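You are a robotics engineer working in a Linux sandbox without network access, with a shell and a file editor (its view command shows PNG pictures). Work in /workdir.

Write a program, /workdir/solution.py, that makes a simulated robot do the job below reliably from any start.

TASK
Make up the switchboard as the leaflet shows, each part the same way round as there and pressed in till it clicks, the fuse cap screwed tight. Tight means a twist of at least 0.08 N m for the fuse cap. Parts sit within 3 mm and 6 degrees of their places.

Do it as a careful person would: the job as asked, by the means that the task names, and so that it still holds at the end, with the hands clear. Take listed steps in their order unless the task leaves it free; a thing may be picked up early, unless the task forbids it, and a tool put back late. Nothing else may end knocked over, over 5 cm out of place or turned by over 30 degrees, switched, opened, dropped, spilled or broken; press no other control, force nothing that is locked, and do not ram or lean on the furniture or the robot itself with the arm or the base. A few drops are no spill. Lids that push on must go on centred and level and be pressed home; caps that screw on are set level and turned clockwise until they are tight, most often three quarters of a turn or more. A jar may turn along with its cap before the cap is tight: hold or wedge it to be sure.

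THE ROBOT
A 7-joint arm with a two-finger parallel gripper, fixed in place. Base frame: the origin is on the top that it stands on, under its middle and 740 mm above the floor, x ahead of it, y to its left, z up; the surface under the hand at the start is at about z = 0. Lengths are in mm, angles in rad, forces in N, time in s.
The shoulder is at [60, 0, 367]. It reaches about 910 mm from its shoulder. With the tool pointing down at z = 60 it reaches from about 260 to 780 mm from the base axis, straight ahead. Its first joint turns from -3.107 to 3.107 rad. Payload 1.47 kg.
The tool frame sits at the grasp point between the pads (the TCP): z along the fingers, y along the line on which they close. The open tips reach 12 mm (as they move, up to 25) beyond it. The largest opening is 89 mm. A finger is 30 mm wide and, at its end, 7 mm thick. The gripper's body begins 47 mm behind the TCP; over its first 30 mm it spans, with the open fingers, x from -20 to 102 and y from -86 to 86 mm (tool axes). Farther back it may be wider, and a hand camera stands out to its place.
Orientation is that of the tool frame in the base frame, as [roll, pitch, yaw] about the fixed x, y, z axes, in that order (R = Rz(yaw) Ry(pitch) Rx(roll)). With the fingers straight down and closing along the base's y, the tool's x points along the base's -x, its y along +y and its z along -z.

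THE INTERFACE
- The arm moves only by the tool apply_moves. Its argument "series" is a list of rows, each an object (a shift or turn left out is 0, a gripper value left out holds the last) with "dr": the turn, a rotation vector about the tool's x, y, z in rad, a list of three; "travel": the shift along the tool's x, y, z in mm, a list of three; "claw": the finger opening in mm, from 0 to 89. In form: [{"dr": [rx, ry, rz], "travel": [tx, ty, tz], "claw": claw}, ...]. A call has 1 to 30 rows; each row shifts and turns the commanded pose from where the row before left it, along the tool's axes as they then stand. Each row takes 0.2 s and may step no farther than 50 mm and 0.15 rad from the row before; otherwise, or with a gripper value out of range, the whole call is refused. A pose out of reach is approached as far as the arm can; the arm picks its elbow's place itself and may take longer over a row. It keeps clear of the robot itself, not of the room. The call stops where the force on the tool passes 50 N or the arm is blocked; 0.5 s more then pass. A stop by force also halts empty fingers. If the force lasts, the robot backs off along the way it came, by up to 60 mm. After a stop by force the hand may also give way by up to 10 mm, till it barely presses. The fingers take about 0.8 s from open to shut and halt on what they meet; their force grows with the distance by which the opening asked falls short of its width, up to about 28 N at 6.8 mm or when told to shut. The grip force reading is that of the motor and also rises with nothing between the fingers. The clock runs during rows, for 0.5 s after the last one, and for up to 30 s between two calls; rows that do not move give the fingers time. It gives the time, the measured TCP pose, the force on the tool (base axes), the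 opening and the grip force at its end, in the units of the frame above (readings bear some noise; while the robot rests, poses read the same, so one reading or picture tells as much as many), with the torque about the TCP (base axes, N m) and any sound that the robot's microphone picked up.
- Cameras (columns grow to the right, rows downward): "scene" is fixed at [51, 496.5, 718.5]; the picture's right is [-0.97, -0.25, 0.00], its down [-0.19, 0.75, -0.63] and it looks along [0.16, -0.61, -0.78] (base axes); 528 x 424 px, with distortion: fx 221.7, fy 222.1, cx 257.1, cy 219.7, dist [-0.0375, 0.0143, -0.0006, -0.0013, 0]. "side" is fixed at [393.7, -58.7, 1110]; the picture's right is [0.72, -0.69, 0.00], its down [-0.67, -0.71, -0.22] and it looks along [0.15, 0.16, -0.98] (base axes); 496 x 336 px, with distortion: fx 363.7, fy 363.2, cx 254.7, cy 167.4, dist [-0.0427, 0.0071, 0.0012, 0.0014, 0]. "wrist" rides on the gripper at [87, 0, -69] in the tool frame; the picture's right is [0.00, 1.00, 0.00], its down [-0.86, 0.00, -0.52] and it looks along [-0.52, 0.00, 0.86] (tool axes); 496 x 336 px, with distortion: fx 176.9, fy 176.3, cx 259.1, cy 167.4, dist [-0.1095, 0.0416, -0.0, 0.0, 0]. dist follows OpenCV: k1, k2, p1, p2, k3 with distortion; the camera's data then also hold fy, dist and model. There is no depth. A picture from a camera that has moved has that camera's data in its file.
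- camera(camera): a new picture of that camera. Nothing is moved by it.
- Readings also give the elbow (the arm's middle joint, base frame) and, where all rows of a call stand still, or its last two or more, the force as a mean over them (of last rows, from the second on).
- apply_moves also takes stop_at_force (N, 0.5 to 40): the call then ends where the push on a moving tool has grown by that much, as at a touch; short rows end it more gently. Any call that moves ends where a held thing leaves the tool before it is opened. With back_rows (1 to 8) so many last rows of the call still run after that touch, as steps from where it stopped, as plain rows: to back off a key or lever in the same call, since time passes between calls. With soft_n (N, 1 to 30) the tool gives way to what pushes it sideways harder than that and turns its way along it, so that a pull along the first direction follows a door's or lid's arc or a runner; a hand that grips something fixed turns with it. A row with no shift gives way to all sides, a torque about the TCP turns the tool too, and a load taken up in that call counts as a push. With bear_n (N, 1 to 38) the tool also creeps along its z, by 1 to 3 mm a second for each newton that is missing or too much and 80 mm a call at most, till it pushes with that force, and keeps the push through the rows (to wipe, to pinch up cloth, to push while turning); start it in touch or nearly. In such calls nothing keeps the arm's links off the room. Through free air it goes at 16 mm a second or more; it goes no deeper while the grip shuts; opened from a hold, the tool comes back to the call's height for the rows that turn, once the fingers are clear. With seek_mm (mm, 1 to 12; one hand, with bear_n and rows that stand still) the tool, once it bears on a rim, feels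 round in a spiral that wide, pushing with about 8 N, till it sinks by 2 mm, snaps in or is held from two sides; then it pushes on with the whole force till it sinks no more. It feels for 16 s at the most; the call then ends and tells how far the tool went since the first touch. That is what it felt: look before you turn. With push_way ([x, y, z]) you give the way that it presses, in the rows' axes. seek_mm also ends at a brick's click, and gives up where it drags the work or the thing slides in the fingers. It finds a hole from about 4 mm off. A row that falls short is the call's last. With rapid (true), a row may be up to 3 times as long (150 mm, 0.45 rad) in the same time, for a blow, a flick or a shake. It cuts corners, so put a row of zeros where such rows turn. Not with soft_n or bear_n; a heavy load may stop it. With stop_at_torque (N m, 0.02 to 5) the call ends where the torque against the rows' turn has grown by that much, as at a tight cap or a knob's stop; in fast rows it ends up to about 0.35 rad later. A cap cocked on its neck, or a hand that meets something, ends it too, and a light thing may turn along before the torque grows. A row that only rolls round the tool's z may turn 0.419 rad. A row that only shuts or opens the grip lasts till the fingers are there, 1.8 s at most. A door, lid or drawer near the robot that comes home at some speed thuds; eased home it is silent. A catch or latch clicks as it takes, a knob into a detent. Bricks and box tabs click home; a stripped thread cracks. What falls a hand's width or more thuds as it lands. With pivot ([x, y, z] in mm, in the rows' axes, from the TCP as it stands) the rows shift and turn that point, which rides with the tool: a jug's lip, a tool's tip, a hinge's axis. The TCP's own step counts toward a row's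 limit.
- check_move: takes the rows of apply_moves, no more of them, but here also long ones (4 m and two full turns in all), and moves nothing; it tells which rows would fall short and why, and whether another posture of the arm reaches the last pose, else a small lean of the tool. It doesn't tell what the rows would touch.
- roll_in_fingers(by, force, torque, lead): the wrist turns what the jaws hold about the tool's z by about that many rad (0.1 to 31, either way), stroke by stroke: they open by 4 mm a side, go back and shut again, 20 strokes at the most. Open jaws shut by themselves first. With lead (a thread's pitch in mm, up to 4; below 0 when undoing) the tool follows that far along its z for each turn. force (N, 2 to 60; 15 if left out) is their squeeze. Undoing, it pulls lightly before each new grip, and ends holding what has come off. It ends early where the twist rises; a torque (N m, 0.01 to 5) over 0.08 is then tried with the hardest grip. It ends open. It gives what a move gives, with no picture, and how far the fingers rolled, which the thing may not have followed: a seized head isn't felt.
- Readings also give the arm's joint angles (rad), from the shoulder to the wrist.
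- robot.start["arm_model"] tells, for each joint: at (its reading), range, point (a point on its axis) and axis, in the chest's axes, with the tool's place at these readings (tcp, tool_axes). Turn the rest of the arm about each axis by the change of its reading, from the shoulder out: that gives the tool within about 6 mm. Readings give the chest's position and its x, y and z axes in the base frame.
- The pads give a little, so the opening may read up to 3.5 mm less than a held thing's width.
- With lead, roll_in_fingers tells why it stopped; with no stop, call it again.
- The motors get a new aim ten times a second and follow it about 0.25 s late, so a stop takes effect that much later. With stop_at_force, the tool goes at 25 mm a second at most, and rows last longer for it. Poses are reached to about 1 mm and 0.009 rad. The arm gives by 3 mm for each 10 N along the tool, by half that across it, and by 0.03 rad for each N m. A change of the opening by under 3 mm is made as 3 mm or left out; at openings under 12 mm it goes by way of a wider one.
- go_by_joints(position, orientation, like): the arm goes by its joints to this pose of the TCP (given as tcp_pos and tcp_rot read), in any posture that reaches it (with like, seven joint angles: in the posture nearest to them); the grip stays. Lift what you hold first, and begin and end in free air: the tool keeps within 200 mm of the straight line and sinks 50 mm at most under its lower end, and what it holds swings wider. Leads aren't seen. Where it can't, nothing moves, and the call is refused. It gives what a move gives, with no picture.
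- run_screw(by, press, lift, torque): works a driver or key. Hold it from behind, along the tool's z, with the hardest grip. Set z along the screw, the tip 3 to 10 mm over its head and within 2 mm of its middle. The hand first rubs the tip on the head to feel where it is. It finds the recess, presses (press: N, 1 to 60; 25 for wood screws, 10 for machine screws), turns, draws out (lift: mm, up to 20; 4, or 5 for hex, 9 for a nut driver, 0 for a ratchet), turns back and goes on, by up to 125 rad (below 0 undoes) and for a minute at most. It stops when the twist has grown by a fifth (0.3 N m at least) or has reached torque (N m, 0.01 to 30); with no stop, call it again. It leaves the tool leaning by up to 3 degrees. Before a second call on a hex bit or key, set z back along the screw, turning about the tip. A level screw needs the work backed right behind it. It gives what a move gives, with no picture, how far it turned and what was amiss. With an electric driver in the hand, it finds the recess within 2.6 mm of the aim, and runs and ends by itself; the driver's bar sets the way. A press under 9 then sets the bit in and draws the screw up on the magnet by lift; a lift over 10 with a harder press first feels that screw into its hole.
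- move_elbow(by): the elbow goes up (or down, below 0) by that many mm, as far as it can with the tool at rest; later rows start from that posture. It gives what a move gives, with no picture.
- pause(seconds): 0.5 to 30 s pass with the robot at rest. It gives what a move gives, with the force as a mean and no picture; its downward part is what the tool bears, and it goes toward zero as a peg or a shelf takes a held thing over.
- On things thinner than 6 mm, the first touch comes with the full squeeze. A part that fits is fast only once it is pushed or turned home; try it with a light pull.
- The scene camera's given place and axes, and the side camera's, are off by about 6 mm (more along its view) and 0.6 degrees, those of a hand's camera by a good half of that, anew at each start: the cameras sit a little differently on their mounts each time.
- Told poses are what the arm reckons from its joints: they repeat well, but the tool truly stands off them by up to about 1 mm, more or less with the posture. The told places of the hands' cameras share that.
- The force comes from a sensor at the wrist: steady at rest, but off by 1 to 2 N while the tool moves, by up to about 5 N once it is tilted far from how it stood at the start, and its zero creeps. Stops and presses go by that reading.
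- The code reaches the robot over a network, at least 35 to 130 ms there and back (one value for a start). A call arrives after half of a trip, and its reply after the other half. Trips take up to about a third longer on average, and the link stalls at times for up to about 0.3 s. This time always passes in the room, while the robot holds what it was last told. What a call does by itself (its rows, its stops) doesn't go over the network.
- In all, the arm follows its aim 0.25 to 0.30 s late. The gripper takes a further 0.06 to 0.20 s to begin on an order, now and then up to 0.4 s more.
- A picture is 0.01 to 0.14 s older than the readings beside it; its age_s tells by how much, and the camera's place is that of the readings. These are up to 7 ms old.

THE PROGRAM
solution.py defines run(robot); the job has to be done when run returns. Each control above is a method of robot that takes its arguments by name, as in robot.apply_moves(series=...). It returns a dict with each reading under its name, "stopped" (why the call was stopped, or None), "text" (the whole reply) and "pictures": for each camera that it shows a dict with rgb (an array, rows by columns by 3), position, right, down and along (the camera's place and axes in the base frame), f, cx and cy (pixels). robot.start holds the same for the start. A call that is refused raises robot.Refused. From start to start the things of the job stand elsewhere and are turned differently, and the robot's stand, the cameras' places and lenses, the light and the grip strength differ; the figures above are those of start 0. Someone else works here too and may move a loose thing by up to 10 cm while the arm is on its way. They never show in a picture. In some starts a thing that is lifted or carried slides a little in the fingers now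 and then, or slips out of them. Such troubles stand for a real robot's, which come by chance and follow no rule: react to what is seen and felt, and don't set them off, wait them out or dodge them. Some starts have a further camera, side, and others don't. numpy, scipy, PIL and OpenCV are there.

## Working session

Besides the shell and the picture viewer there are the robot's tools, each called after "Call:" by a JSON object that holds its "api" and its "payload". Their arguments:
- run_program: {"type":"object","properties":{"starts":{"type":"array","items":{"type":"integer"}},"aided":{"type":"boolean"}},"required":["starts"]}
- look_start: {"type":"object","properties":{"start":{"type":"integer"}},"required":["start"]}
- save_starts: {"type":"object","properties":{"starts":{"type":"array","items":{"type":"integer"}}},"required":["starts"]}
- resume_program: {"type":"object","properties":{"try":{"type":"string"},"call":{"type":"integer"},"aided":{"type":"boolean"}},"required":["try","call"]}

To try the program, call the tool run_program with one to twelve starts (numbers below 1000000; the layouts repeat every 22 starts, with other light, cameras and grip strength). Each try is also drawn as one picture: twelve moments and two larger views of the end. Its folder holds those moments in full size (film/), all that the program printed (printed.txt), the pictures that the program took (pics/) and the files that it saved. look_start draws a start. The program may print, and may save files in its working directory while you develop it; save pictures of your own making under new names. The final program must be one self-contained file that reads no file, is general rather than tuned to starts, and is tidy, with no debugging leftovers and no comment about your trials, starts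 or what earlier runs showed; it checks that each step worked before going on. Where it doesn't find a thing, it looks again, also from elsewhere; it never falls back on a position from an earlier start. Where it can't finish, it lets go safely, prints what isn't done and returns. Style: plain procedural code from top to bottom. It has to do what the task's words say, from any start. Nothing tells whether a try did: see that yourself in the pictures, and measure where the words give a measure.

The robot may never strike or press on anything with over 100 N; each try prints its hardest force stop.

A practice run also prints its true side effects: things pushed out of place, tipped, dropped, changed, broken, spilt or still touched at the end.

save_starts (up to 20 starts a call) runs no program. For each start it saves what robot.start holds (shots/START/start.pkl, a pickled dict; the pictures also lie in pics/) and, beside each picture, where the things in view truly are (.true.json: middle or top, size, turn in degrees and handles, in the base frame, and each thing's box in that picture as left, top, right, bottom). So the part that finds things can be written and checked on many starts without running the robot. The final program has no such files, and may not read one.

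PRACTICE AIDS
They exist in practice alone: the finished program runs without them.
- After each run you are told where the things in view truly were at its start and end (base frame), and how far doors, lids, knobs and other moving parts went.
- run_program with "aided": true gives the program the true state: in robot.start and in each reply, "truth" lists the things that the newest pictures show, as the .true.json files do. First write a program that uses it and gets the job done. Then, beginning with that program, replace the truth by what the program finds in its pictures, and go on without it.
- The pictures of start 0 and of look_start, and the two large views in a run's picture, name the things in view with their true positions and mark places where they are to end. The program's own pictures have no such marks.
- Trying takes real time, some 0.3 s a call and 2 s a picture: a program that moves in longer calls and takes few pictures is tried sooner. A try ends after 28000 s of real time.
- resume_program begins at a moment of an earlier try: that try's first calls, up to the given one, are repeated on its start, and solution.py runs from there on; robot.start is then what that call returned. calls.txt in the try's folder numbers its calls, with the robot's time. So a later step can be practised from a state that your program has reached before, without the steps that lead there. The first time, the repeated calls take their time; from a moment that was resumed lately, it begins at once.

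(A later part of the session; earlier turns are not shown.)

```bash
cd /workdir; cat dev/p0_head.py dev/p1_models.py dev/p2_camera.py dev/p3_colour.py
```

```text
"""Makes up the switchboard with the wrist camera, the force sensor and the microphone.

The parts are found by fitting solid models to the pictures, gripped where the hand has room,
stood upright where need be, and pressed into their places in the leaflet's order.
Lengths are in mm, angles in rad and forces in N. A pose is a pair (position, rotation matrix).
"""
import itertools

import cv2
import numpy as np
from scipy import ndimage, optimize
from scipy.spatial.transform import Rotation

UP = np.array([0., 0., 1.])
RANDOM = np.random.default_rng(1)


# ---------------------------------------------------------------- poses

def turn(vector):
    return cv2.Rodrigues(np.asarray(vector, float))[0]


def turn_of(matrix):
    return Rotation.from_matrix(matrix).as_rotvec()


def placed(x=0., y=0., z=0., yaw=0.):
    return np.array([x, y, z], float), turn(UP * yaw)


def down(yaw):
    """The tool pointing down, its camera on the side of the given direction."""
    return turn(UP * yaw) @ np.diag([1., -1., -1.])


def chain(outer, inner):
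    return outer[0] + outer[1] @ inner[0], outer[1] @ inner[1]


def inverse(pose):
    return -pose[1].T @ pose[0], pose[1].T


def carry(pose, points):
    return np.asarray(points, float) @ pose[1].T + pose[0]


def shifted(pose, shift):
    return pose[0] + shift, pose[1]


def yaw_of(pose):
    return np.arctan2(pose[1][1, 0], pose[1][0, 0])


def tilt_of(pose):
    return np.arccos(np.clip(pose[1][2, 2], -1, 1))


def apart(a, b):
    return np.linalg.norm(a[0] - b[0]), np.linalg.norm(turn_of(a[1] @ b[1].T))


# ---------------------------------------------------------------- what the things look like

# For each stuff: its shades on faces that look up, and on upright faces, in a neutral light.
DARK = [(10, 8, 6), (23, 19, 15), (38, 35, 31)]
COLOURS = {
    'white': ([(140, 136, 124), (214, 211, 198), (290, 285, 265)], [(45, 40, 32), (86, 79, 67), (160, 152, 135)]),
    'black': ([(25, 25, 24), (95, 95, 92)], DARK),
    'slate': ([(38, 38, 38), (61, 61, 62), (150, 150, 155)], DARK),
    'grey': ([(75, 75, 75), (150, 150, 150)], [(28, 26, 24), (75, 72, 68)]),
    'steel': ([(70, 70, 70), (132, 130, 124), (270, 265, 245)], [(30, 24, 20), (52, 42, 36), (130, 122, 108)]),
    'mark': ([(25, 22, 18), (130, 122, 110)], [(10, 8, 6), (70, 65, 58)]),
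    'red': ([(130, 35, 32), (181, 50, 46), (230, 65, 60), (250, 190, 180)], [(45, 14, 12), (140, 40, 35)]),
    'orange': ([(190, 95, 35), (250, 135, 50), (260, 215, 170)], [(90, 42, 16), (200, 100, 38)]),
    'yellow': ([(165, 138, 45), (235, 198, 62), (255, 235, 150)], [(60, 48, 16), (175, 145, 46)]),
    'brass': ([(70, 60, 35), (124, 106, 58), (240, 205, 120), (255, 255, 230)], [(35, 28, 15), (90, 72, 40)]),
    'blue': ([(60, 80, 150), (36, 40, 66), (80, 78, 88)], [(14, 15, 25), (30, 38, 85)]),
    'green': ([(60, 115, 62), (35, 52, 26), (95, 100, 62)], [(12, 18, 8), (32, 62, 26)]),
    'gold': ([(130, 104, 58), (166, 137, 80), (250, 220, 140)], [(45, 33, 15), (100, 78, 40)]),
    'cream': ([(110, 104, 90), (200, 193, 173), (255, 250, 230)], [(55, 50, 40), (170, 163, 143)]),
    'port': ([(60, 72, 135), (140, 155, 200)], [(25, 30, 60), (80, 90, 140)]),
    'glass': ([(85, 68, 52), (150, 135, 115)], [(85, 68, 52), (150, 135, 115)]),
    'mat': ([(48, 34, 26), (80, 58, 45), (120, 90, 74)], [(26, 18, 13), (48, 34, 26)]),
    'wood': ([(55, 43, 31), (104, 83, 61), (185, 142, 100)], [(32, 24, 17), (55, 43, 31)]),
}
STUFF = {name: 3 * k for k, name in enumerate(COLOURS)}
SHADES = [(name, np.array(shades)) for name, (top, side) in COLOURS.items() for shades in (top, side + top, side)]


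def slant_of(rise):
    """Which shades suit a face whose normal rises so: 0 looks up, 1 slants, 2 is upright."""
    return np.int32(rise < .85) + (rise < .2)


def block(colour, x, y, low, high, at=(0, 0)):
    """An upright prism, given by its half sizes."""
    return colour, np.array([(x, y), (-x, y), (-x, -y), (x, -y)], float) + at, low, high


def disc(colour, radius, low, high, at=(0, 0)):
    angles = np.linspace(0, 2 * np.pi, 20 if radius > 5 else 8, endpoint=False)
    return colour, radius * np.c_[np.cos(angles), np.sin(angles)] + at, low, high


def module(colour, half, *marks):
    return [block(colour, half, 22.5, 22, 31), block('black', half - 1.8, 20.3, 0, 22), *marks]


def switch(colour):
    rocker = [block(colour, 8.8, 5.87, 31, 34.6 + .8 * step, (0, 11.74 * step)) for step in (-1, 0, 1)]
    return module('white', 11.5, *rocker, block('mark', 4.5, 2, 35.4, 35.6, (0, 12)))


def bar(colour):
    return [block(colour, 30, 6, 0, 11), block('brass', 27, 4, 11, 17),
            *[disc('steel', 2.6, 17, 18, (x, 0)) for x in (-21, -10.5, 0, 10.5, 21)]]


def frame(colour, x, y, height, far, near, window):
    """A flat frame with a middle rib and two rows of windows, each row given by its crossbars."""
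    rails = [block(colour, x, 34 - window, 0, height)]
    for side, bars in ((1, far), (-1, near)):
        rails.append(block(colour, x, (y - 34 - window) / 2, 0, height, (0, side * (y + 34 + window) / 2)))
        rails += [block(colour, (b - a) / 2, window, 0, height, ((a + b) / 2, side * 34)) for a, b in bars]
    return rails


def crossbars(*places):
    return [(-113, -92.5), (92.5, 113), *[(x - 1.5, x + 1.5) for x in places]]


SHAPES = {
    'neutral bar': bar('blue'),
    'earth bar': bar('green'),
    'lamp': module('white', 11.5, block('orange', 6.8, 11.8, 31, 34)),
    'fuse holder': module('grey', 11.5, disc('brass', 5.8, 31, 36), disc('mark', 3.5, 36, 36.1)),
    'light switch': switch('white'),
    'bell push': switch('yellow'),
    'power switch': switch('red'),
    'fan regulator': module('white', 23.25, disc('steel', 3, 31, 40), *[
        disc('mark', 2 - k / 5, 31, 31.2, 19.2 * np.array([np.cos(k * np.pi / 4), np.sin(k * np.pi / 4)]))
        for k in range(5)]),
    'socket': module('white', 23.25, disc('mark', 4, 31, 31.2, (0, 11)),
                     *[disc('mark', 3, 31, 31.2, (x, -8.3)) for x in (-9.5, 9.5)]),
    'charger': module('slate', 23.25, *[piece for y in (-8, 8) for piece in (
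        block('steel', 7.5, 3.7, 31, 31.5, (0, y)), block('port', 6, 2.2, 31.5, 31.7, (0, y)))]),
    'knob': [disc('steel', 14.8, 0, 14.4), disc('steel', 13.5, 14.4, 15), disc('mark', 3.2, -.1, 0)],
    'fuse cap': [disc('black', 9.4, 0, 18), disc('mark', 5.6, -.1, 0)],
    'fuse': [disc('glass', 3, .1, 31.9), disc('steel', 3.2, 0, 7), disc('steel', 3.2, 25, 32)],
    'grid': frame('grey', 113, 75, 13, crossbars(-70.5, -47, -23.5, 0, 23.5, 47), crossbars(-47, -23.5, 23.5, 47), 20.8),
    'face plate': frame('gold', 115, 77, 8, *[[(-115, -94.5), (94.5, 115)]] * 2, 23.25),
    'box': [block('cream', 110, 72, 12, 15), *[block('cream', 113, 1.5, 12, 57, (0, y)) for y in (-73.5, 73.5)],
            *[block('cream', 1.5, 72, 12, 57, (x, 0)) for x in (-111.5, 111.5)],
            block('blue', 32, 8, 15, 15.2, (-50, 0)), block('green', 32, 8, 15, 15.2, (50, 0))],
    'mat': [block('mat', 390, 160, 0, 12, (0, 45)), block('wood', 9.5, 9.5, 12, 26, (0, 150)),
            *[block('wood', 2.5, 50, 12, 24, (x, 127)) for x in (-358, -152, 152, 358)],
            *[block('wood', 5, 7, 12, 26, (x, 127)) for x in (-330, -180, 180, 330)],
            *[block('wood', 68, 5.5, 12, 24, (0, y)) for y in (-81.5, 81.5)],
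            *[block('wood', 5.5, 45, 12, 24, (x, 0)) for x in (-119.5, 119.5)]],
    'leaflet': [block('white', 212, 4, 0, 315)],
    'stand': [block('black', 139, 173, 70, 102, (3, 37)), disc('black', 132, 0, 70), disc('white', 55, 102, 300, (60, 0))],
    'finger': [block('black', 15, 3.5, -20, 0, (0, 3.5)), block('black', 15, 5.5, -40, -20, (0, 5.5)),
               block('black', 15, 9.5, -52, -40, (0, 9.5)), block('black', 15, 18, -72, -52, (0, 18))],
    'palm': [block('grey', 22, 50, -77, -47), block('grey', 38, 58, -170, -77), block('grey', 42, 42, -295, -170),
             block('black', 12, 30, -127, -73, (-48, 0)), block('black', 27, 6, -140, -85, (63, 0)),
             block('black', 17, 16, -105, -60, (99, 0))],
    'table': [block('wood', 1500, 1500, -50, 0)],
}
ROUND = ('knob', 'fuse cap', 'fuse')
FRAMES = ('grid', 'face plate')
MODELS = {}


def corners_of(piece):
    _, outline, low, high = piece
    return np.vstack([np.c_[outline, np.full(len(outline), z)] for z in (low, high)])


def outward(outline):
    along = np.roll(outline, -1, 0) - outline
    return np.c_[along[:, 1], -along[:, 0]] / np.linalg.norm(along, axis=1)[:, None]


def planes_of(piece):
    """The normals of a prism's faces, and how far out along them the faces lie."""
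    if id(piece) not in MODELS:
        _, outline, low, high = piece
        sides = outward(outline)
        MODELS[id(piece)] = (np.vstack([np.c_[sides, np.zeros(len(sides))], -UP, UP]),
                             np.r_[(outline * sides).sum(1), -low, high], piece)
    return MODELS[id(piece)][:2]


def depth_in(piece, points):
    """How deep points lie in a prism; below 0 outside."""
    normals, offsets = planes_of(piece)
    return (offsets[:, None] - normals @ points.T).min(0)


def spread(length, gap):
    count = max(1, int(np.ceil(length / gap)))
    return (np.arange(count) + .5) / count


def surface(name, gap):
    """Points about gap apart on a shape's open surface: rows of position, normal, area, colour."""
    if (name, gap) not in MODELS:
        rows = []
        for piece in SHAPES[name]:
            colour, outline, low, high = piece
            code, least, size = STUFF[colour], outline.min(0), np.ptp(outline, axis=0)
            flat = np.array([[*(least + size * (u, v)), low] for u in spread(size[0], gap) for v in spread(size[1], gap)])
            area = size.prod() / len(flat)
            for x, y, _ in flat[depth_in(piece, flat) >= 0]:
                rows += [(x, y, high, 0, 0, 1, area, code), (x, y, low, 0, 0, -1, area, code)]
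            if high - low > 1:
                for a, b, normal in zip(outline, np.roll(outline, -1, 0), outward(outline)):
                    length = np.linalg.norm(b - a)
                    spots = list(itertools.product(spread(length, gap), spread(high - low, gap)))
                    rows += [(*(a + (b - a) * u), low + (high - low) * v, *normal, 0, length * (high - low) / len(spots), code)
                             for u, v in spots]
        rows = np.array(rows)
        covered = np.any([depth_in(piece, rows[:, :3] + .05 * rows[:, 3:6]) > 0 for piece in SHAPES[name]], axis=0)
        MODELS[name, gap] = rows[~covered].astype(np.float32)
    return MODELS[name, gap]


def rim(x, y, z, gap, at=(0, 0), sign=1):
    """Points along the outline of a level rectangle: rows of position and the way out of the solid."""
    _, outline, _, _ = block('', x, y, z, z, at)
    return np.array([(*(a + (b - a) * u), z, *(sign * normal), 0)
                     for a, b, normal in zip(outline, np.roll(outline, -1, 0), outward(outline))
                     for u in .1 + .8 * spread(np.linalg.norm(b - a), gap)])


def edges_of(name):
    """The top edges by which the box or a frame is measured."""
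    if name == 'box':
        return rim(113, 75, 57, 8)
    x, y, z, window = (113, 75, 13, (92.5, 20.8)) if name == 'grid' else (115, 77, 8, (94.5, 23.25))
    return np.vstack([rim(x, y, z, 8), *[rim(*window, z, 10, (0, row), -1) for row in (-34, 34)]])


def corners_in(name):
    return np.vstack([corners_of(piece) for piece in SHAPES[name]])


def same_turns(name):
    """The turns about its upright that make no difference to a part."""
    if name in ROUND:
        return np.arange(24) * np.pi / 12
    return (0, np.pi) if name in ('lamp', 'fuse holder', 'charger', 'neutral bar', 'earth bar') else (0,)


def centre_of(name):
    return UP * max(high for _, _, _, high in SHAPES[name][:2]) / 2


def fingertip(opening):
    """How far the tips reach beyond the TCP."""
    return np.sqrt(55 ** 2 - (opening - 17) ** 2 / 4) - 29.8


def fingers(tool, opening):
    return [('finger', chain(tool, placed(0, side * opening / 2, fingertip(opening), np.pi * (side < 0)))) for side in (1, -1)]

# ---------------------------------------------------------------- pictures

SIZE = (544, 368)
CAMERA = {'error': np.zeros(6)}


def view_from(picture, tool, opening):
    """A wrist picture without its lens distortion, and a mask of what the hand leaves free."""
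    if 'map' not in CAMERA:
        lens = np.array([[picture['f'], 0, picture['cx']], [0, picture['fy'], picture['cy']], [0, 0, 1]])
        ideal = np.array([[picture['f'], 0, SIZE[0] / 2], [0, picture['f'], SIZE[1] / 2], [0, 0, 1]])
        CAMERA['map'] = cv2.initUndistortRectifyMap(lens, np.array(picture['dist'], float), None, ideal, SIZE, cv2.CV_32FC1)
        CAMERA['f'] = picture['f']
    u, v = CAMERA['map']
    rgb = np.asarray(picture['rgb'], np.float32)
    axes = Rotation.from_matrix(np.array([picture['right'], picture['down'], picture['along']]).T).as_matrix()
    view = {'rgb': cv2.remap(rgb, u, v, cv2.INTER_CUBIC, borderMode=cv2.BORDER_REPLICATE),
            'told': (np.array(picture['position'], float), axes), 'hand': fingers(tool, opening),
            'inside': (u > 1) & (v > 1) & (u < rgb.shape[1] - 2) & (v < 280)}
    view['free'] = view['inside'] & ~ndimage.binary_dilation(trace(eye_of(view), view['hand'])[1], iterations=6)
    return view


def eye_of(view, error=None):
    """The camera's pose, corrected for how it sits on its mount."""
    error = CAMERA['error'] if error is None else error
    return chain(view['told'], (error[:3], turn(error[3:] / 100)))


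def project(eye, points):
    local = (points - eye[0]) @ eye[1]
    return local[..., :2] * (CAMERA['f'] / np.maximum(local[..., 2:], 5)) + np.array(SIZE) / 2


def pixels(image, spots):
    """The nearest pixels; the picture's border stands for all that lies outside."""
    return image[np.clip(spots[..., 1] + .5, 0, SIZE[1] - 1).astype(int), np.clip(spots[..., 0] + .5, 0, SIZE[0] - 1).astype(int)]


def trace(eye, things, window=(0, 0, *SIZE), fine=1):
    """Draws (name, pose) pairs into a window of the picture.

    Gives each pixel's inverse depth and face number (0 for none), and each face's stuff and thing.
    """
    x, y = (((np.arange(window[k] * fine, window[k + 2] * fine, dtype=np.float32) + .5) / fine - .5 - SIZE[k] / 2) / CAMERA['f']
            for k in (0, 1))
    near, faces, stuffs, owners = np.zeros((len(y), len(x)), np.float32), np.zeros((len(y), len(x)), np.int32), [STUFF['wood']], [-1]
    for owner, (name, pose) in enumerate(things):
        own = chain(inverse(pose), eye)
        for piece in SHAPES[name]:
            normals, offsets = planes_of(piece)
            gaps = offsets - normals @ own[0]
            corners = (corners_of(piece) - own[0]) @ own[1]
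            spots = corners[:, :2] / np.maximum(corners[:, 2:], .01)
            cols, rows = (slice(*np.searchsorted(axis, (spots[:, k].min(), spots[:, k].max()))) for k, axis in enumerate((x, y)))
            front = gaps < 0
            if not front.any() or not near[rows, cols].size or corners[:, 2].max() < 0:
                continue
            a, b, c = (normals @ own[1] / (gaps[:, None] + 1e-9)).T.astype(np.float32)[..., None, None]
            meets = a * x[cols] + (b * y[rows, None] + c)
            first = meets[front].min(0)
            hit = (first > meets[~front].max(0)) & (first > near[rows, cols])
            near[rows, cols][hit] = first[hit]
            faces[rows, cols][hit] = len(stuffs) + meets[front][:, hit].argmin(0)
            stuffs += list(STUFF[piece[0]] + slant_of(normals[front] @ pose[1][2]))
            owners += [owner] * front.sum()
    return near, faces, np.array(stuffs), np.array(owners)


def find_edges(view, eye, edges, reach, sign):
    """Looks across each model edge for the strongest step; sign 1 wants the solid brighter, 0 takes any step."""
    spots = project(eye, edges[:, :3])
    along = project(eye, edges[:, :3] + edges[:, 6:9]) - spots
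    along /= np.linalg.norm(along, axis=1)[:, None] + 1e-9
    across = np.c_[along[:, 1], -along[:, 0]]
    across *= np.sign((across * (project(eye, edges[:, :3] + edges[:, 3:6]) - spots)).sum(1))[:, None]
    steps = np.arange(-reach - 1.25, reach + 1.26, .25)
    line = spots[:, None] + across[:, None] * steps[:, None]
    profile = sum(cv2.remap(view['rgb'], (line + k * along[:, None]).astype(np.float32), None, cv2.INTER_CUBIC) for k in (-1, 0, 1)) / 3
    change = profile[:, :-6] - profile[:, 6:]
    strength = sign * change.sum(2) / 1.7 if sign else np.linalg.norm(change, axis=2)
    steps, rows = steps[3:-3], np.arange(len(edges))
    peaks = (strength[:, 1:-1] >= strength[:, :-2]) & (strength[:, 1:-1] >= strength[:, 2:])
    best = (peaks * strength[:, 1:-1] * np.exp(-.7 * (steps[1:-1] / reach) ** 2)).argmax(1) + 1
    before, peak, after = (strength[rows, best + k] for k in (-1, 0, 1))
    offset = steps[best] + .125 * np.clip((after - before) / (2 * peak - before - after + 1e-9), -2, 2)
    return spots + across * offset[:, None], across, (peak > 7) & peaks[rows, best - 1] & pixels(view['free'], spots)


def fit_edges(views, things, reaches, play, calibrate=False):
    """Moves things, given as (edges, pose, sign), till their edges lie on those in the views.

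    play tells how far each thing may shift and turn (in 0.01 rad) along and about its own axes.
    Returns the poses and the share of edge points that were found in their places.
    """
    edges = [np.c_[rows, np.cross(UP, rows[:, 3:6])] for rows, _, _ in things]
    spring = 1 / np.r_[np.tile(play, len(things)), [5, 5, 5, 1, 1, 1] if calibrate else []]
    state = np.zeros(len(spring))

    def unpack(state):
        poses = [chain(pose, (s[:3], turn(s[3:] / 100))) for (_, pose, _), s in zip(things, state.reshape(-1, 6))]
        return poses, [eye_of(view, CAMERA['error'] + (state[-6:] if calibrate else 0)) for view in views]

    def misses(state, found):
        poses, eyes = unpack(state)
        return np.concatenate([((project(eyes[v], carry(poses[t], points)) - spots) * across).sum(1)
                               for v, t, points, spots, across in found])

    for reach in reaches:
        poses, eyes = unpack(state)
        found, sought = [], 0
        for (v, view), (t, pose) in itertools.product(enumerate(views), enumerate(poses)):
            rows = np.c_[carry(pose, edges[t][:, :3]), edges[t][:, 3:6] @ pose[1].T, edges[t][:, 6:] @ pose[1].T]
            sight = eyes[v][0] - rows[:, :3]
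            clear = (sight @ pose[1][:, 2] > .55 * np.linalg.norm(sight, axis=1)) & pixels(view['free'], project(eyes[v], rows[:, :3]))
            clear &= ((sight * rows[:, 3:6]).sum(1) < 0) | (things[t][2] <= 0)
            if clear.any():
                spots, across, good = find_edges(view, eyes[v], rows[clear], reach, things[t][2])
                found.append((v, t, edges[t][clear][good, :3], spots[good], across[good]))
                sought += clear.sum()
        if sum(len(points) for _, _, points, _, _ in found) < 8:
            return poses, 0.
        for _ in range(3):
            miss = misses(state, found)
            slopes = np.array([(misses(state + .01 * unit, found) - miss) / .01 for unit in np.eye(len(state))])
            weighted = slopes / (1 + (4 * miss / reach) ** 2)
            state -= np.linalg.solve(weighted @ slopes.T + np.diag(spring ** 2), weighted @ miss + spring ** 2 * state)
    share = (abs(misses(state, found)) < .7).sum() / sought
    poses, _ = unpack(state)
    if calibrate:
        CAMERA['error'] = CAMERA['error'] + state[-6:]
    return poses, share


# ---------------------------------------------------------------- matching by colour

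BINS = 48


def learn_colours(gain):
    """Tabulates how well each pixel colour suits each stuff, for a camera with these gains."""
    axis = (np.arange(BINS, dtype=np.float32) + .5) * 16 / BINS
    cube = np.array(np.meshgrid(axis, axis, axis, indexing='ij')).reshape(3, -1)
    slack, table = (.2 + .016 * cube.mean(0)) ** 2, []
    for name, shades in SHADES:
        grey, squares = shades.mean(1)[:, None], []
        for vividness in (.87, 1, 1.13) if name in ('mat', 'wood') else (.55, .7, .85, 1, 1.12, 1.24):
            line = np.sqrt(np.clip((grey + vividness * (shades - grey)) * gain, 0, 255)).astype(np.float32)
            for a, b in zip(line, line[1:]):
                off, way = cube - a[:, None], b - a
                share = np.clip(way @ off / (way @ way + 1e-6), 0, 1)
                squares.append(((off - way[:, None] * share) ** 2).sum(0))
        length = np.linalg.norm(np.diff(np.sqrt(shades), axis=0), axis=1).sum()
        table.append(-2.5 * np.log1p(np.min(squares, axis=0) / slack / 3) - .5 * np.log(length + 1))
    CAMERA['suits'], CAMERA['gain'] = np.array(table, np.float32), gain


def colour_codes(view):
    level = (np.sqrt(np.clip(view['rgb'], 0, 255)) * BINS / 16).astype(np.int32)
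    return (level[..., 0] * BINS + level[..., 1]) * BINS + level[..., 2]


def explain(view, known):
    """Notes for each pixel how well the known things or the bare table explain it, and how far it sees."""
    suits, code = CAMERA['suits'], colour_codes(view)
    near, faces, stuffs, owners = trace(eye_of(view), known + view['hand'])
    names = np.array([name for name, _ in known + view['hand']] + ['table'])[owners]
    usual = np.maximum(suits[[STUFF['mat'], STUFF['wood']]].max(0), suits[[STUFF['mat'] + 2, STUFF['wood'] + 2]].max(0) - 1)[code]
    for stuff in set(stuffs) - {STUFF[name] + k for name in ('mat', 'wood') for k in range(3)}:
        there = cv2.dilate(np.uint8(stuffs == stuff)[faces], np.ones((5, 5))) > 0
        usual[there] = np.maximum(usual[there], suits[stuff, code[there]])
    blind = cv2.dilate(np.uint8(np.isin(names, ('leaflet', 'stand')))[faces], np.ones((7, 7))) > 0
    usual[blind] = suits.max(0)[code[blind]]
    view.update(code=code, usual=usual, range=view['inside'] * (5 + 1 / np.maximum(cv2.dilate(near, np.ones((3, 3))), 1e-4)))


def lookup(view, points):
    """The pixels at which points show, as flat indices, and whether they are in sight."""
    eye = eye_of(view)
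    local = (points - eye[0].astype(np.float32)) @ eye[1].astype(np.float32)
    scale = np.float32(CAMERA['f']) / np.maximum(local[..., 2], 5)
    u, v = (np.clip(local[..., k] * scale + (SIZE[k] / 2 + .5), 0, SIZE[k] - 1).astype(np.int32) for k in (0, 1))
    index = v * SIZE[0] + u
    return index, (local[..., 2] > 5) & (local[..., 2] < view['range'].take(index))


def likeness(model, positions, rotations, views):
    """For many poses of a model: by how much it explains the views better than what is known, in mm2."""
    rotations = rotations.transpose(0, 2, 1).astype(np.float32)
    points, normals = model[:, :3] @ rotations + positions[:, None].astype(np.float32), model[:, 3:6] @ rotations
    rows = (model[:, 7].astype(np.int32) + slant_of(normals[..., 2])) * BINS ** 3
    total = 0
    for view in views:
        sight = eye_of(view)[0].astype(np.float32) - points
        facing = np.einsum('ijk,ijk->ij', sight, normals).clip(0) / np.sqrt(np.einsum('ijk,ijk->ij', sight, sight))
        index, seen = lookup(view, points)
        gain = CAMERA['suits'].take(rows + view['code'].take(index)) - view['usual'].take(index)
        total = total + (gain.clip(-2.5, 2.5) * facing * seen) @ model[:, 6]
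    return total / len(views)


def climb(score, state, spread_by, rounds, count=100):
    """Cross-entropy search for the state with the highest score."""
    state, spread_by = np.array(state, float), np.array(spread_by, float)
    for _ in range(rounds):
        tries = state + RANDOM.normal(size=(count, len(state))) * spread_by
        tries[0] = state
        best = tries[np.argsort(-score(tries))[:count // 8]]
        state, spread_by = best.mean(0), .7 * best.std(0) + .3 * spread_by
    return score(state[None])[0], state


# ---------------------------------------------------------------- matching by drawing

def blur(image, width):
    return cv2.GaussianBlur(image, (0, 0), width).reshape(image.shape)


def compare(view, name, pose):
    """Draws a part, each face in the shade that suits the view best.

    Returns the fine detail of the picture there, what the drawing leaves of it, and how the drawing changes with the pose.
    """
    eye, fine = eye_of(view), 3
    spots = project(eye, carry(pose, corners_in(name)))
    left, top, right, bottom = window = np.r_[spots.min(0) - 5, spots.max(0) + 6].clip(0, SIZE * 2).astype(int)
    if min(right - left, bottom - top) < 8:
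        return np.zeros(0), np.zeros(0), np.zeros((6, 0))
    near, faces, stuffs, _ = trace(eye, [(name, pose)], window, fine)
    picture, (v, u) = view['rgb'][top:bottom, left:right], np.mgrid[top:bottom, left:right]
    cells = np.arange(u.size).reshape(u.shape).repeat(fine, 0).repeat(fine, 1)
    cover = np.bincount((cells * len(stuffs) + faces).ravel(), minlength=u.size * len(stuffs))
    cover = blur(np.float32(cover / fine ** 2).reshape(*u.shape, -1), .62)
    depth = 1 / np.maximum(cv2.dilate(near, np.ones((13, 13)))[1::fine, 1::fine], 1e-4)
    bare = np.float32(cover[..., :1] > .97)
    behind = blur(picture * bare, 1.2) / (blur(bare, 1.2) + 1e-9)
    used = (bare[..., 0] == 0) & (depth < view['range'][top:bottom, left:right].clip(0, 2000))
    shares, rest = cover[used][:, 1:], (picture - cover[..., :1] * behind)[used]
    nominal = np.array([np.mean(shades[:3], 0) for _, shades in SHADES])[stuffs[1:]] * CAMERA['gain']
    shades = np.linalg.solve(shares.T @ shares + .2 * np.eye(len(nominal)), shares.T @ rest + .2 * nominal)
    drawing = np.float32(cover[..., :1] * behind + cover[..., 1:] @ shades)
    x, y = (u - SIZE[0] / 2) / CAMERA['f'], (v - SIZE[1] / 2) / CAMERA['f']
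    arm = np.dstack([x, y, 1 + 0 * x]) * depth[..., None] @ eye[1].T + eye[0] - carry(pose, centre_of(name))
    arm *= used[..., None]
    slope_v, slope_u = (np.gradient(drawing, axis=k) - cover[..., :1] * np.gradient(behind, axis=k) for k in (0, 1))
    pull = np.stack([slope_u, slope_v, -slope_u * x[..., None] - slope_v * y[..., None]], -1) @ eye[1].T
    pull *= (-CAMERA['f'] / depth)[..., None, None]
    slopes = np.concatenate([pull, np.cross(arm[:, :, None], pull) / 20], -1).reshape(*u.shape, 18)
    stack, mask = np.float32(np.dstack([picture, picture - drawing, slopes])), np.float32(used[..., None])
    detail = (stack - blur(stack * mask, 2.5) / (blur(mask, 2.5) + 1e-9))[used]
    return detail[:, :3].ravel(), detail[:, 3:6].ravel(), detail[:, 6:].reshape(-1, 6).T


def align(views, name, pose, play, axes=np.eye(3), rounds=7):
    """Moves a part till its drawing matches the views. Returns the pose and the share of detail that it explains.

    play tells how far it may shift and turn (in 0.05 rad) along and about the axes.
    """
    frame_of = np.kron(np.eye(2), axes)
    springs, moved, centre = frame_of @ np.diag(1 / np.square(play)) @ frame_of.T, np.zeros(6), centre_of(name)
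    for _ in range(rounds):
        detail, miss, slopes = (np.concatenate(parts, -1) for parts in zip(*[compare(view, name, pose) for view in views]))
        if len(miss) < 90:
            return pose, 0.
        scale = 4 + 2 * np.median(abs(miss))
        weighted = slopes / (scale ** 2 + miss ** 2 / 4) / 10
        step = np.linalg.solve(weighted @ slopes.T + springs, weighted @ miss - springs @ moved)
        step *= min(1.2, 1.5 / abs(step).max())
        rotation = turn(step[3:] / 20) @ pose[1]
        pose, moved = (carry(pose, centre) + step[:3] - rotation @ centre, rotation), moved + step
        if abs(step).max() < .04:
            break
    return pose, 1 - (abs(miss) ** 1.5).sum() / (abs(detail) ** 1.5).sum()
```

```bash
cd /workdir; cat dev/p4_find.py dev/p5_room.py
```

```text
# ---------------------------------------------------------------- finding the kit and its parts

WORLD = {'things': [], 'fitted': [], 'open': []}
FLOOR = (-640, -400, 640, 330)
RESTS = [turn(v) for v in ((0, 0, 0), (0, np.pi / 2, 0), (0, -np.pi / 2, 0), (np.pi / 2, 0, 0), (-np.pi / 2, 0, 0), (0, np.pi, 0))]
SIZES = {name: 1.3 * cv2.contourArea(np.float32(pieces[0][1])) for name, pieces in SHAPES.items()}
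HOMES = {'grid': placed(-255, 127, 19), 'face plate': placed(255, 127, 24)}


def spins(angles):
    return Rotation.from_rotvec(np.outer(angles, UP)).as_matrix()


def find_kit(view):
    """The kit's likeliest pose in a wide view, with how well it matches."""
    view.update(code=colour_codes(view), range=view['free'] * 1500.)
    view['usual'] = CAMERA['suits'].max(0)[view['code']] - 1.2
    patches = [('cream', 0, 0, 57, 100, 60), ('grey', -255, 127, 32, 100, 8), ('gold', 255, 127, 32, 100, 8),
               *[(stuff, x, y, 32, 100, 4) for stuff, x in (('grey', -255), ('gold', 255)) for y in (62, 192)],
               ('mat', 0, 150, 12, 110, 35), ('mat', -270, -50, 12, 100, 50), ('mat', 270, -50, 12, 100, 50),
               ('wood', 0, -170, 0, 300, 35)]
    model = np.array([(x + a * (2 * u - 1), y + b * (2 * v - 1), z, 0, 0, 1, 1, STUFF[stuff])
                      for stuff, x, y, z, a, b in patches for u in spread(7, 1) for v in spread(b, 20)], np.float32)

    def score(states):
        return likeness(model, states * (1, 1, 0), spins(states[:, 2]), [view])

    spots = np.mgrid[-300:900:22, -800:800:22, 57:58].reshape(3, -1).T.astype(np.float32)
    index, seen = lookup(view, spots)
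    pale = cv2.blur(np.float32(CAMERA['suits'][STUFF['cream'], view['code']] > view['usual']), (11, 11))
    spots = spots[seen & (pale.take(index) > .6) & (np.hypot(spots[:, 0], spots[:, 1]) < 850)]
    states = np.array([(x, y, yaw) for x, y, _ in spots for yaw in np.arange(0, 2 * np.pi, .11)]).reshape(-1, 3)
    if not len(states):
        return 0, None
    scores = np.concatenate([score(batch) for batch in np.array_split(states, 1 + len(states) // 2000)])
    match, state = max((climb(score, states[k], (12, 12, .06), 6) for k in np.argsort(-scores)[:8]), key=lambda found: found[0])
    return match, placed(*state[:2], 0, state[2])


def sharpen_kit(kit, views):
    """Moves the kit's pose till the box, the grid and the plate cover their pixels."""
    rows = [surface('box', 10)] + [surface(name, 7) + np.r_[home[0], np.zeros(5)] for name, home in HOMES.items()]
    model = np.vstack([part[part[:, 5] > -.5] for part in rows]).astype(np.float32)
    for view in views:
        explain(view, [])
    _, state = climb(lambda states: likeness(model, states * (1, 1, 0), spins(states[:, 2]), views),
                     (*kit[0][:2], yaw_of(kit)), (18, 18, .05), 8, 64)
    return placed(*state[:2], 0, state[2])


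def set_kit(kit):
    WORLD['kit'] = WORLD['board'] = kit
    WORLD['fixed'] = [('box', kit), ('mat', kit), ('stand', placed()),
                      ('leaflet', chain(kit, (np.array([0., 215, 0]), turn((-np.pi / 6, 0, 0)))))]


def known(but=None):
    """All things whose places are known, as (name, pose)."""
    fitted = [(name, chain(WORLD['board'], place)) for name, place in WORLD['fitted']]
    return WORLD['fixed'] + fitted + [(thing['name'], thing['pose']) for thing in WORLD['things'] if thing is not but]


def height_map(things):
    """The top of what stands at each mm of the kit's frame."""
    heights, slabs = np.zeros((FLOOR[3] - FLOOR[1], FLOOR[2] - FLOOR[0]), np.float32), []
    for name, pose in things:
        if name not in ('leaflet', 'stand'):
            slabs += [carry(chain(inverse(WORLD['kit']), pose), corners_of(piece)) for piece in SHAPES[name]]
    for corners in sorted(slabs, key=lambda corners: corners[:, 2].max()):
        cv2.fillConvexPoly(heights, cv2.convexHull(np.int32(np.round(corners[:, :2] - FLOOR[:2]))), float(corners[:, 2].max()))
    return heights


def ground_under(heights, points):
    spots = (points[..., :2] - WORLD['kit'][0][:2]) @ WORLD['kit'][1][:2, :2] - FLOOR[:2] + .5
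    return heights[spots[..., 1].astype(int).clip(0, heights.shape[0] - 1), spots[..., 0].astype(int).clip(0, heights.shape[1] - 1)]


def resting(name, heights, spots, rotations):
    """The positions at which a part, so turned and with its centre over these spots, touches the ground."""
    hull = np.vstack([surface(name, 7)[:, :3], *[corners_of(piece) for piece in SHAPES[name][:2]]])
    positions = np.c_[spots, np.zeros(len(spots))] - rotations @ centre_of(name)
    points = hull @ rotations.transpose(0, 2, 1) + positions[:, None]
    return positions + np.outer((ground_under(heights, points) - points[..., 2]).max(1), UP)


def best_views(views, point, count):
    """The views that show a point best, and not all from one side."""
    ring = point + np.array([(0, 0, 10), (18, 0, 0), (-18, 0, 0), (0, 18, 0), (0, -18, 0)], np.float32)
    worth = [lookup(view, ring)[1].mean() ** 2 * (eye_of(view)[0] - point)[2] / np.linalg.norm(eye_of(view)[0] - point) ** 2.5
             for view in views]
    return [views[k] for k in np.argsort(worth)[::-1][:count] if worth[k] > .25 * max(worth)]


def strange_spots(views, heights, margin):
    """Places where something unexplained stands in all the views that show them, largest first."""
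    x, y = np.mgrid[-490 - margin:490 + margin:2.5, -240 - margin:212 + margin:2.5]
    points = carry(WORLD['kit'], np.stack([x, y, 0 * x], -1))
    points[..., 2] = ground_under(heights, points) + 7
    points, strange, weight = points.astype(np.float32), 0, 1e-3
    made = np.maximum(*[CAMERA['suits'][k:STUFF['glass']:3].max(0) for k in (0, 2)])
    for view in views:
        index, seen = lookup(view, points)
        sight = eye_of(view)[0] - points
        worth = seen * (250 * sight[..., 2] / (sight ** 2).sum(-1)) ** 3
        strange, weight = strange + worth * (made[view['code']] > view['usual'] + .3).take(index), weight + worth
    solid = (ndimage.uniform_filter(strange / weight, 3) > .65) & (weight > .15)
    inner = ndimage.gaussian_filter(ndimage.distance_transform_edt(solid), 1.5)
    spots = []
    while inner.max() > .9 and len(spots) < 40:
        peak = np.unravel_index(inner.argmax(), inner.shape)
        apart_by = np.hypot(x - x[peak], y - y[peak])
        mass = inner ** 2 * (apart_by < 20)
        spots.append(np.tensordot(mass, points, 2) / mass.sum())
        inner[apart_by < 16 + 3 * inner[peak]] = 0
    return spots


def settle(name, views, heights, spot, rotation, play=(4, 4, .2, .2, .2), rounds=6, gap=5):
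    """Improves a guess at how a part lies. Returns its likeness and pose."""
    def poses(states):
        rotations = Rotation.from_rotvec(states[:, 2:]).as_matrix() @ rotation
        return resting(name, heights, states[:, :2], rotations), rotations

    def score(states):
        positions, rotations = poses(states)
        return likeness(surface(name, gap), positions, rotations, views) - 15 * (positions + rotations @ centre_of(name))[:, 2]

    _, state = climb(score, (*spot[:2], 0, 0, 0), play, rounds, 80)
    positions, rotations = poses(state[None])
    return likeness_at(name, (positions[0], rotations[0]), views), (positions[0], rotations[0])


def guesses(names, views, heights, spot):
    """The likeliest ways in which parts of these names could lie at a spot, as (likeness, pose, name)."""
    around = spins(np.arange(16) * np.pi / 8 + RANDOM.random())
    slope = np.cross(ground_under(heights, spot + 36 * around[:, :, 0]).clip(0, 14) @ around[:, :, 0], UP)
    lies = [(np.eye(3), rest) for rest in RESTS]
    if np.linalg.norm(slope) > 14:
        lies += [(turn(slope / np.linalg.norm(slope) * angle), RESTS[0]) for angle in (.4, .8, -.4, -.8)]
    rough, shifts = [], np.tile([(0, 0, 0), (6, 0, 0), (-6, 0, 0), (0, 6, 0), (0, -6, 0)], (16, 1))
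    for name, (k, (tip, rest)) in itertools.product(names, enumerate(lies)):
        if name not in ROUND or k not in (2, 3, 4, 5):
            rotations = np.repeat(tip @ around @ rest, 5, 0)
            along = rotations[:, :, 0] * np.tile((0, 9, -9, 18, -18), 16)[:, None]
            spots = (spot + (along if name.endswith('bar') else shifts))[:, :2]
            scores = likeness(surface(name, 7), resting(name, heights, spots, rotations), rotations, views)
            rough.append((scores.max() + (200 if k == 0 else 0), name, spots[scores.argmax()], rotations[scores.argmax()]))
    rough.sort(key=lambda guess: -guess[0])
    rough = [guess for guess in rough if guess[1] not in ROUND][:6] + [guess for guess in rough if guess[1] in ROUND][:3]
    found = [(*settle(name, views, heights, start, rotation), name) for _, name, start, rotation in rough]
    return sorted(found, key=lambda guess: -guess[0])


def look_alikes(name):
    """The shifts and turns after which a part looks nearly the same."""
    if name.endswith('bar'):
        return [placed(x) for x in (0, -10.5, 10.5)]
    if name in ROUND:
        return [placed(), (2 * centre_of(name), RESTS[5])]
    count = 4 if name in ('fan regulator', 'socket', 'charger') else 2 if name.endswith(('switch', 'push')) else 1
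    return [placed(yaw=2 * np.pi * k / count) for k in range(count)]


def marks_shown(name, pose, views):
    """How much darker a part's marks and holes show than the face round them, from 0 to 1; .2 if no view faces them."""
    ratios, cross = [], np.array([(1, 0), (0, 1), (-1, 0), (0, -1)])
    for (_, outline, low, high), view in itertools.product([piece for piece in SHAPES[name] if piece[0] == 'mark'], views):
        half = np.ptp(outline, axis=0) / 2
        points = carry(pose, np.c_[outline.mean(0) + np.vstack([cross * half * .4, cross * (half + 2.2)]), np.full(8, high)])
        sight = eye_of(view)[0] - points[0]
        if np.sign(low) * sight @ pose[1][:, 2] > .4 * np.linalg.norm(sight) and lookup(view, points)[1].all():
            shades = cv2.remap(view['rgb'], np.float32(project(eye_of(view), points))[None], None, cv2.INTER_LINEAR)[0].mean(1) + 5
            ratios.append(shades[:4].mean() / np.median(shades[4:]))
    return 1 - np.mean(ratios) if ratios else .2


def grounded(name, pose, heights, eye):
    """A pose, slid along the line of sight till the part touches the ground."""
    sight = pose[0] - eye[0]
    for _ in range(4):
        rest = resting(name, heights, carry(pose, centre_of(name))[None, :2], pose[1][None])[0]
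        pose = shifted(pose, sight / sight[2] * np.clip(.6 * (rest - pose[0])[2], -3, 3))
    return pose


def polish(name, views, heights, rough):
    """The exact pose of a part that lies about so, its marks the right way round, and how well it matches."""
    if name in ROUND and rough[1][2, 2] < 0:
        rough = chain(rough, look_alikes(name)[1])
    fits, even = [], np.ptp(ground_under(heights, carry(rough, corners_in(name) * (1.2, 1.2, 1)))) < 1
    for pose in [chain(rough, change) for change in look_alikes(name)[:1 if name == 'fuse' else 4]]:
        upright = abs(pose[1][2, 2])
        if upright > .97:
            level = turn(UP * yaw_of(pose)) if pose[1][2, 2] > 0 else down(yaw_of(pose))
            flat = resting(name, heights, carry(pose, centre_of(name))[None, :2], level[None])[0], level
            fits.append(align(views, name, flat, (3, 3, .2, .01, .01, 3)))
        if upright < .995:
            fit, share = align(views, name, pose, (3, 3, 1, 2, 2, 3), rounds=12)
            if len(views) == 1:
                fit, share = align(views, name, grounded(name, fit, heights, eye_of(views[0])), (3, 3, .2, 1, 1, 1))
            fits.append((fit, share - (.1 if even and upright > .8 else .03)))
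    return max(fits, key=lambda fit: fit[1] + .4 * marks_shown(name, fit[0], views))


def likeness_at(name, pose, views):
    return likeness(surface(name, 2), pose[0][None], pose[1][None], views)[0]


def identify(views, heights, spot, expected=None):
    """What could lie at a spot: for each likely name, how well it matches and its pose."""
    settled = [thing['name'] for thing in named('fuse') if thing is not expected]
    names = sorted(set(WORLD['open']) - {*FRAMES, *settled})
    found = guesses(names, views, heights, spot) if views and names else []
    fits = [(expected['name'], *polish(expected['name'], views, heights, expected['pose']))] if expected and found else []
    for match, rough, name in found:
        if match > max(.1 * SIZES[name], .7 * found[0][0]) and not any(
                share > .72 and SIZES[other] == SIZES[name] for other, _, share in fits):
            fits.append((name, *polish(name, views, heights, rough)))
    if not fits:
        return {}
    first, pose, _ = max(fits, key=lambda fit: fit[2] + .5 * likeness_at(*fit[:2], views) / max(found[0][0], 1))
    for name in names:
        if name != first and SIZES[name] == SIZES[first] and likeness_at(name, pose, views) > .65 * likeness_at(first, pose, views):
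            fits.append((name, *polish(name, views, heights, pose)))
    matches, options = [likeness_at(name, pose, views) for name, pose, _ in fits], {}
    for (name, pose, share), match in zip(fits, matches):
        quality = share + .3 * min(match / SIZES[name], 1.5) + .5 * match / max(*matches, found[0][0], 1)
        if share > .4 and quality > options.get(name, (1.15,))[0]:
            options[name] = quality, pose
    if not options and expected and fits[0][2] > .6 and matches[0] > 0:
        options[fits[0][0]] = 1.15, fits[0][1]
    return options


def named(name):
    return [thing for thing in WORLD['things'] if thing['name'] == name]


def assign():
    """Gives each thing the name that suits it, so that no name is used more often than it is wanted."""
    things, names = WORLD['things'], WORLD['open']
    table = np.array([[thing['options'].get(name, (0,))[0] for name in names] for thing in things]).reshape(len(things), len(names))
    WORLD['things'] = []
    for row, column in zip(*optimize.linear_sum_assignment(table, maximize=True)):
        if table[row, column] > 0:
            thing = things[row]
            if thing.get('name') != names[column]:
                thing.update(name=names[column], pose=thing['options'][names[column]][1])
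            WORLD['things'].append(thing)


def add_thing(options):
    """Enters a thing, unless a better match already stands in its place."""
    name = max(options, key=lambda name: options[name][0])
    new = {'name': name, 'pose': options[name][1], 'options': options}
    for thing in WORLD['things']:
        if thing['name'] not in FRAMES and np.linalg.norm(middle_of(thing) - middle_of(new)) < 17:
            if max(quality for quality, _ in thing['options'].values()) < options[name][0]:
                thing.update(new)
            return
    WORLD['things'].append(new)


def middle_of(thing):
    return carry(thing['pose'], centre_of(thing['name']))


def discover(views, margin=0):
    """Enters the parts that the views show and that are not yet known. Returns the spots that stay unexplained."""
    for view in views:
        explain(view, known())
    heights, left = height_map(known()), []
    for spot in strange_spots(views, heights, margin):
        inside = [depth_in(piece, carry(inverse(thing['pose']), [spot]))[0] > -8
                  for thing in WORLD['things'] if thing['name'] not in FRAMES for piece in SHAPES[thing['name']]]
        if not any(inside):
            options = identify(best_views(views, spot, 3), heights, spot)
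            if options:
                add_thing(options)
            else:
                left.append(spot)
    assign()
    return left

# ---------------------------------------------------------------- reach and room

ARM = {}
STEERED = [0, 1, 3, 4, 5, 6]


def read_arm(start):
    model, chest = start['arm_model'], (np.array(start['chest position']), np.array(start['chest axes']).T)
    axes, limits = np.array(model['axis']) @ chest[1].T, np.array(model['range']) + (.08, -.08)
    limits[3, 0] = .6
    ARM.update(at=np.array(model['at']), limits=limits, points=carry(chest, model['point']),
               axes=axes / np.linalg.norm(axes, axis=1)[:, None],
               tool=chain(chest, (np.array(model['tcp']), Rotation.from_matrix(np.array(model['tool_axes']).T).as_matrix())))


def forward(joints):
    """The tool's pose at these joint angles, and a point on each joint's axis and its direction."""
    link, points, axes = placed(), [], []
    for point, axis, angle in zip(ARM['points'], ARM['axes'], joints - ARM['at']):
        points.append(link[1] @ point + link[0])
        axes.append(link[1] @ axis)
        rotation = turn(axis * angle)
        link = chain(link, (point - rotation @ point, rotation))
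    return chain(link, ARM['tool']), np.array(points), np.array(axes)


def bearing(point):
    """The direction in which a point lies from the shoulder, and how far out."""
    x, y = (point - ARM['points'][0])[:2]
    return np.arctan2(y, x), np.hypot(x, y)


def joints_for(pose, seed=None):
    """Joint angles with the elbow straight up that bring the tool to a pose, or None."""
    position, axes = pose
    if seed is None:
        way, spin = bearing(position - 167 * axes[:, 2])[0], np.arctan2(axes[1, 0] + axes[0, 1], axes[0, 0] - axes[1, 1])
        seed = way, .2, 0, 1.8, 0, 1.2, (way - spin + np.pi) % (2 * np.pi) - np.pi
    joints = np.array(seed, float)
    for _ in range(25):
        tool, points, ways = forward(joints)
        miss = np.r_[(position - tool[0]) / 300, cv2.Rodrigues(axes @ tool[1].T)[0].ravel()]
        if np.linalg.norm(miss) < 1e-3:
            return joints
        slopes = np.vstack([np.cross(ways, tool[0] - points).T / 300, ways.T])[:, STEERED]
        step = np.linalg.solve(slopes.T @ slopes + 1e-3 * np.eye(6), slopes.T @ miss)
        joints[STEERED] += step * min(1, .5 / abs(step).max())
        joints = joints.clip(*ARM['limits'].T)
    return None


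def own_boxes(name):
    """Boxes that enclose a shape, each as rows of its three axes, its centre and its half sizes."""
    if (name, 'boxes') not in MODELS:
        boxes = []
        for _, outline, low, high in SHAPES[name]:
            centre, half = (*outline.mean(0), (low + high) / 2), np.r_[np.ptp(outline, axis=0), high - low] / 2
            if len(outline) > 8:
                boxes += [np.vstack([turn(UP * k * np.pi / 4), centre, half * (1, .42, 1)]) for k in range(4)]
            elif high - low > .6:
                boxes.append(np.vstack([np.eye(3), centre, half]))
        MODELS[name, 'boxes'] = np.array(boxes)
    return MODELS[name, 'boxes']


def solids(things):
    """The enclosing boxes of (name, pose) pairs."""
    rows = []
    for name, pose in things:
        boxes = own_boxes(name).copy()
        boxes[:, :4] = boxes[:, :4] @ pose[1].T
        boxes[:, 3] += pose[0]
        rows.append(boxes)
    return np.concatenate(rows)


def hand(tool, opening):
    return solids(fingers(tool, opening) + [('palm', tool)])


def obstacles(but=None):
    return solids(known(but) + [('table', placed())])


def gaps(ours, theirs, shifts, enough=12.):
    """The least distance between two sets of boxes for each shift of the first: at most enough, below 0 where they meet."""
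    offsets = np.einsum('jak,ijk->ija', theirs[:, :3], ours[:, None, 3] - theirs[:, 3])
    distances = (abs(offsets) - theirs[:, 4]).max(2) - np.linalg.norm(ours[:, 4], axis=1)[:, None]
    rows, columns = np.nonzero(distances < enough + np.linalg.norm(shifts, axis=1).max())
    a, b = ours[rows], theirs[columns]
    ways = np.concatenate([a[:, :3], b[:, :3], np.cross(a[:, :3, None], b[:, None, :3]).reshape(-1, 9, 3)], 1)
    lengths = np.linalg.norm(ways, axis=2, keepdims=True)
    ways = np.where(lengths > 1e-3, ways / (lengths + 1e-9), a[:, :1])
    spans = sum(abs(ways @ box[:, :3].transpose(0, 2, 1)) @ box[:, 4, :, None] for box in (a, b))
    return (abs(ways @ (a - b)[:, 3, :, None] + ways @ shifts.T) - spans).max(1).min(0, initial=enough)


def gap(ours, theirs, enough=12.):
    return gaps(ours, theirs, np.zeros((1, 3)), enough)[0]


def view_pose(target, distance, spin=0.):
    """Joint angles from which the wrist camera looks at a point, or None."""
    way = bearing(target)[0]
    for lean in (0, .2, -.2, .4, -.4, .6, -.6, .8, 1.):
        axes = turn(UP * way) @ turn((0, -lean, 0)) @ down(spin)
        tool = target - axes @ ((87, 0, -69) + distance * np.array([-.24, 0, .97])), axes
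        joints = joints_for(tool)
        if joints is not None and joints[3] > .7 and np.hypot(*tool[0][:2]) > 230:
            if not WORLD.get('kit') or gap(hand(tool, 89), obstacles(), 25) > 20:
                return joints
    return None
```

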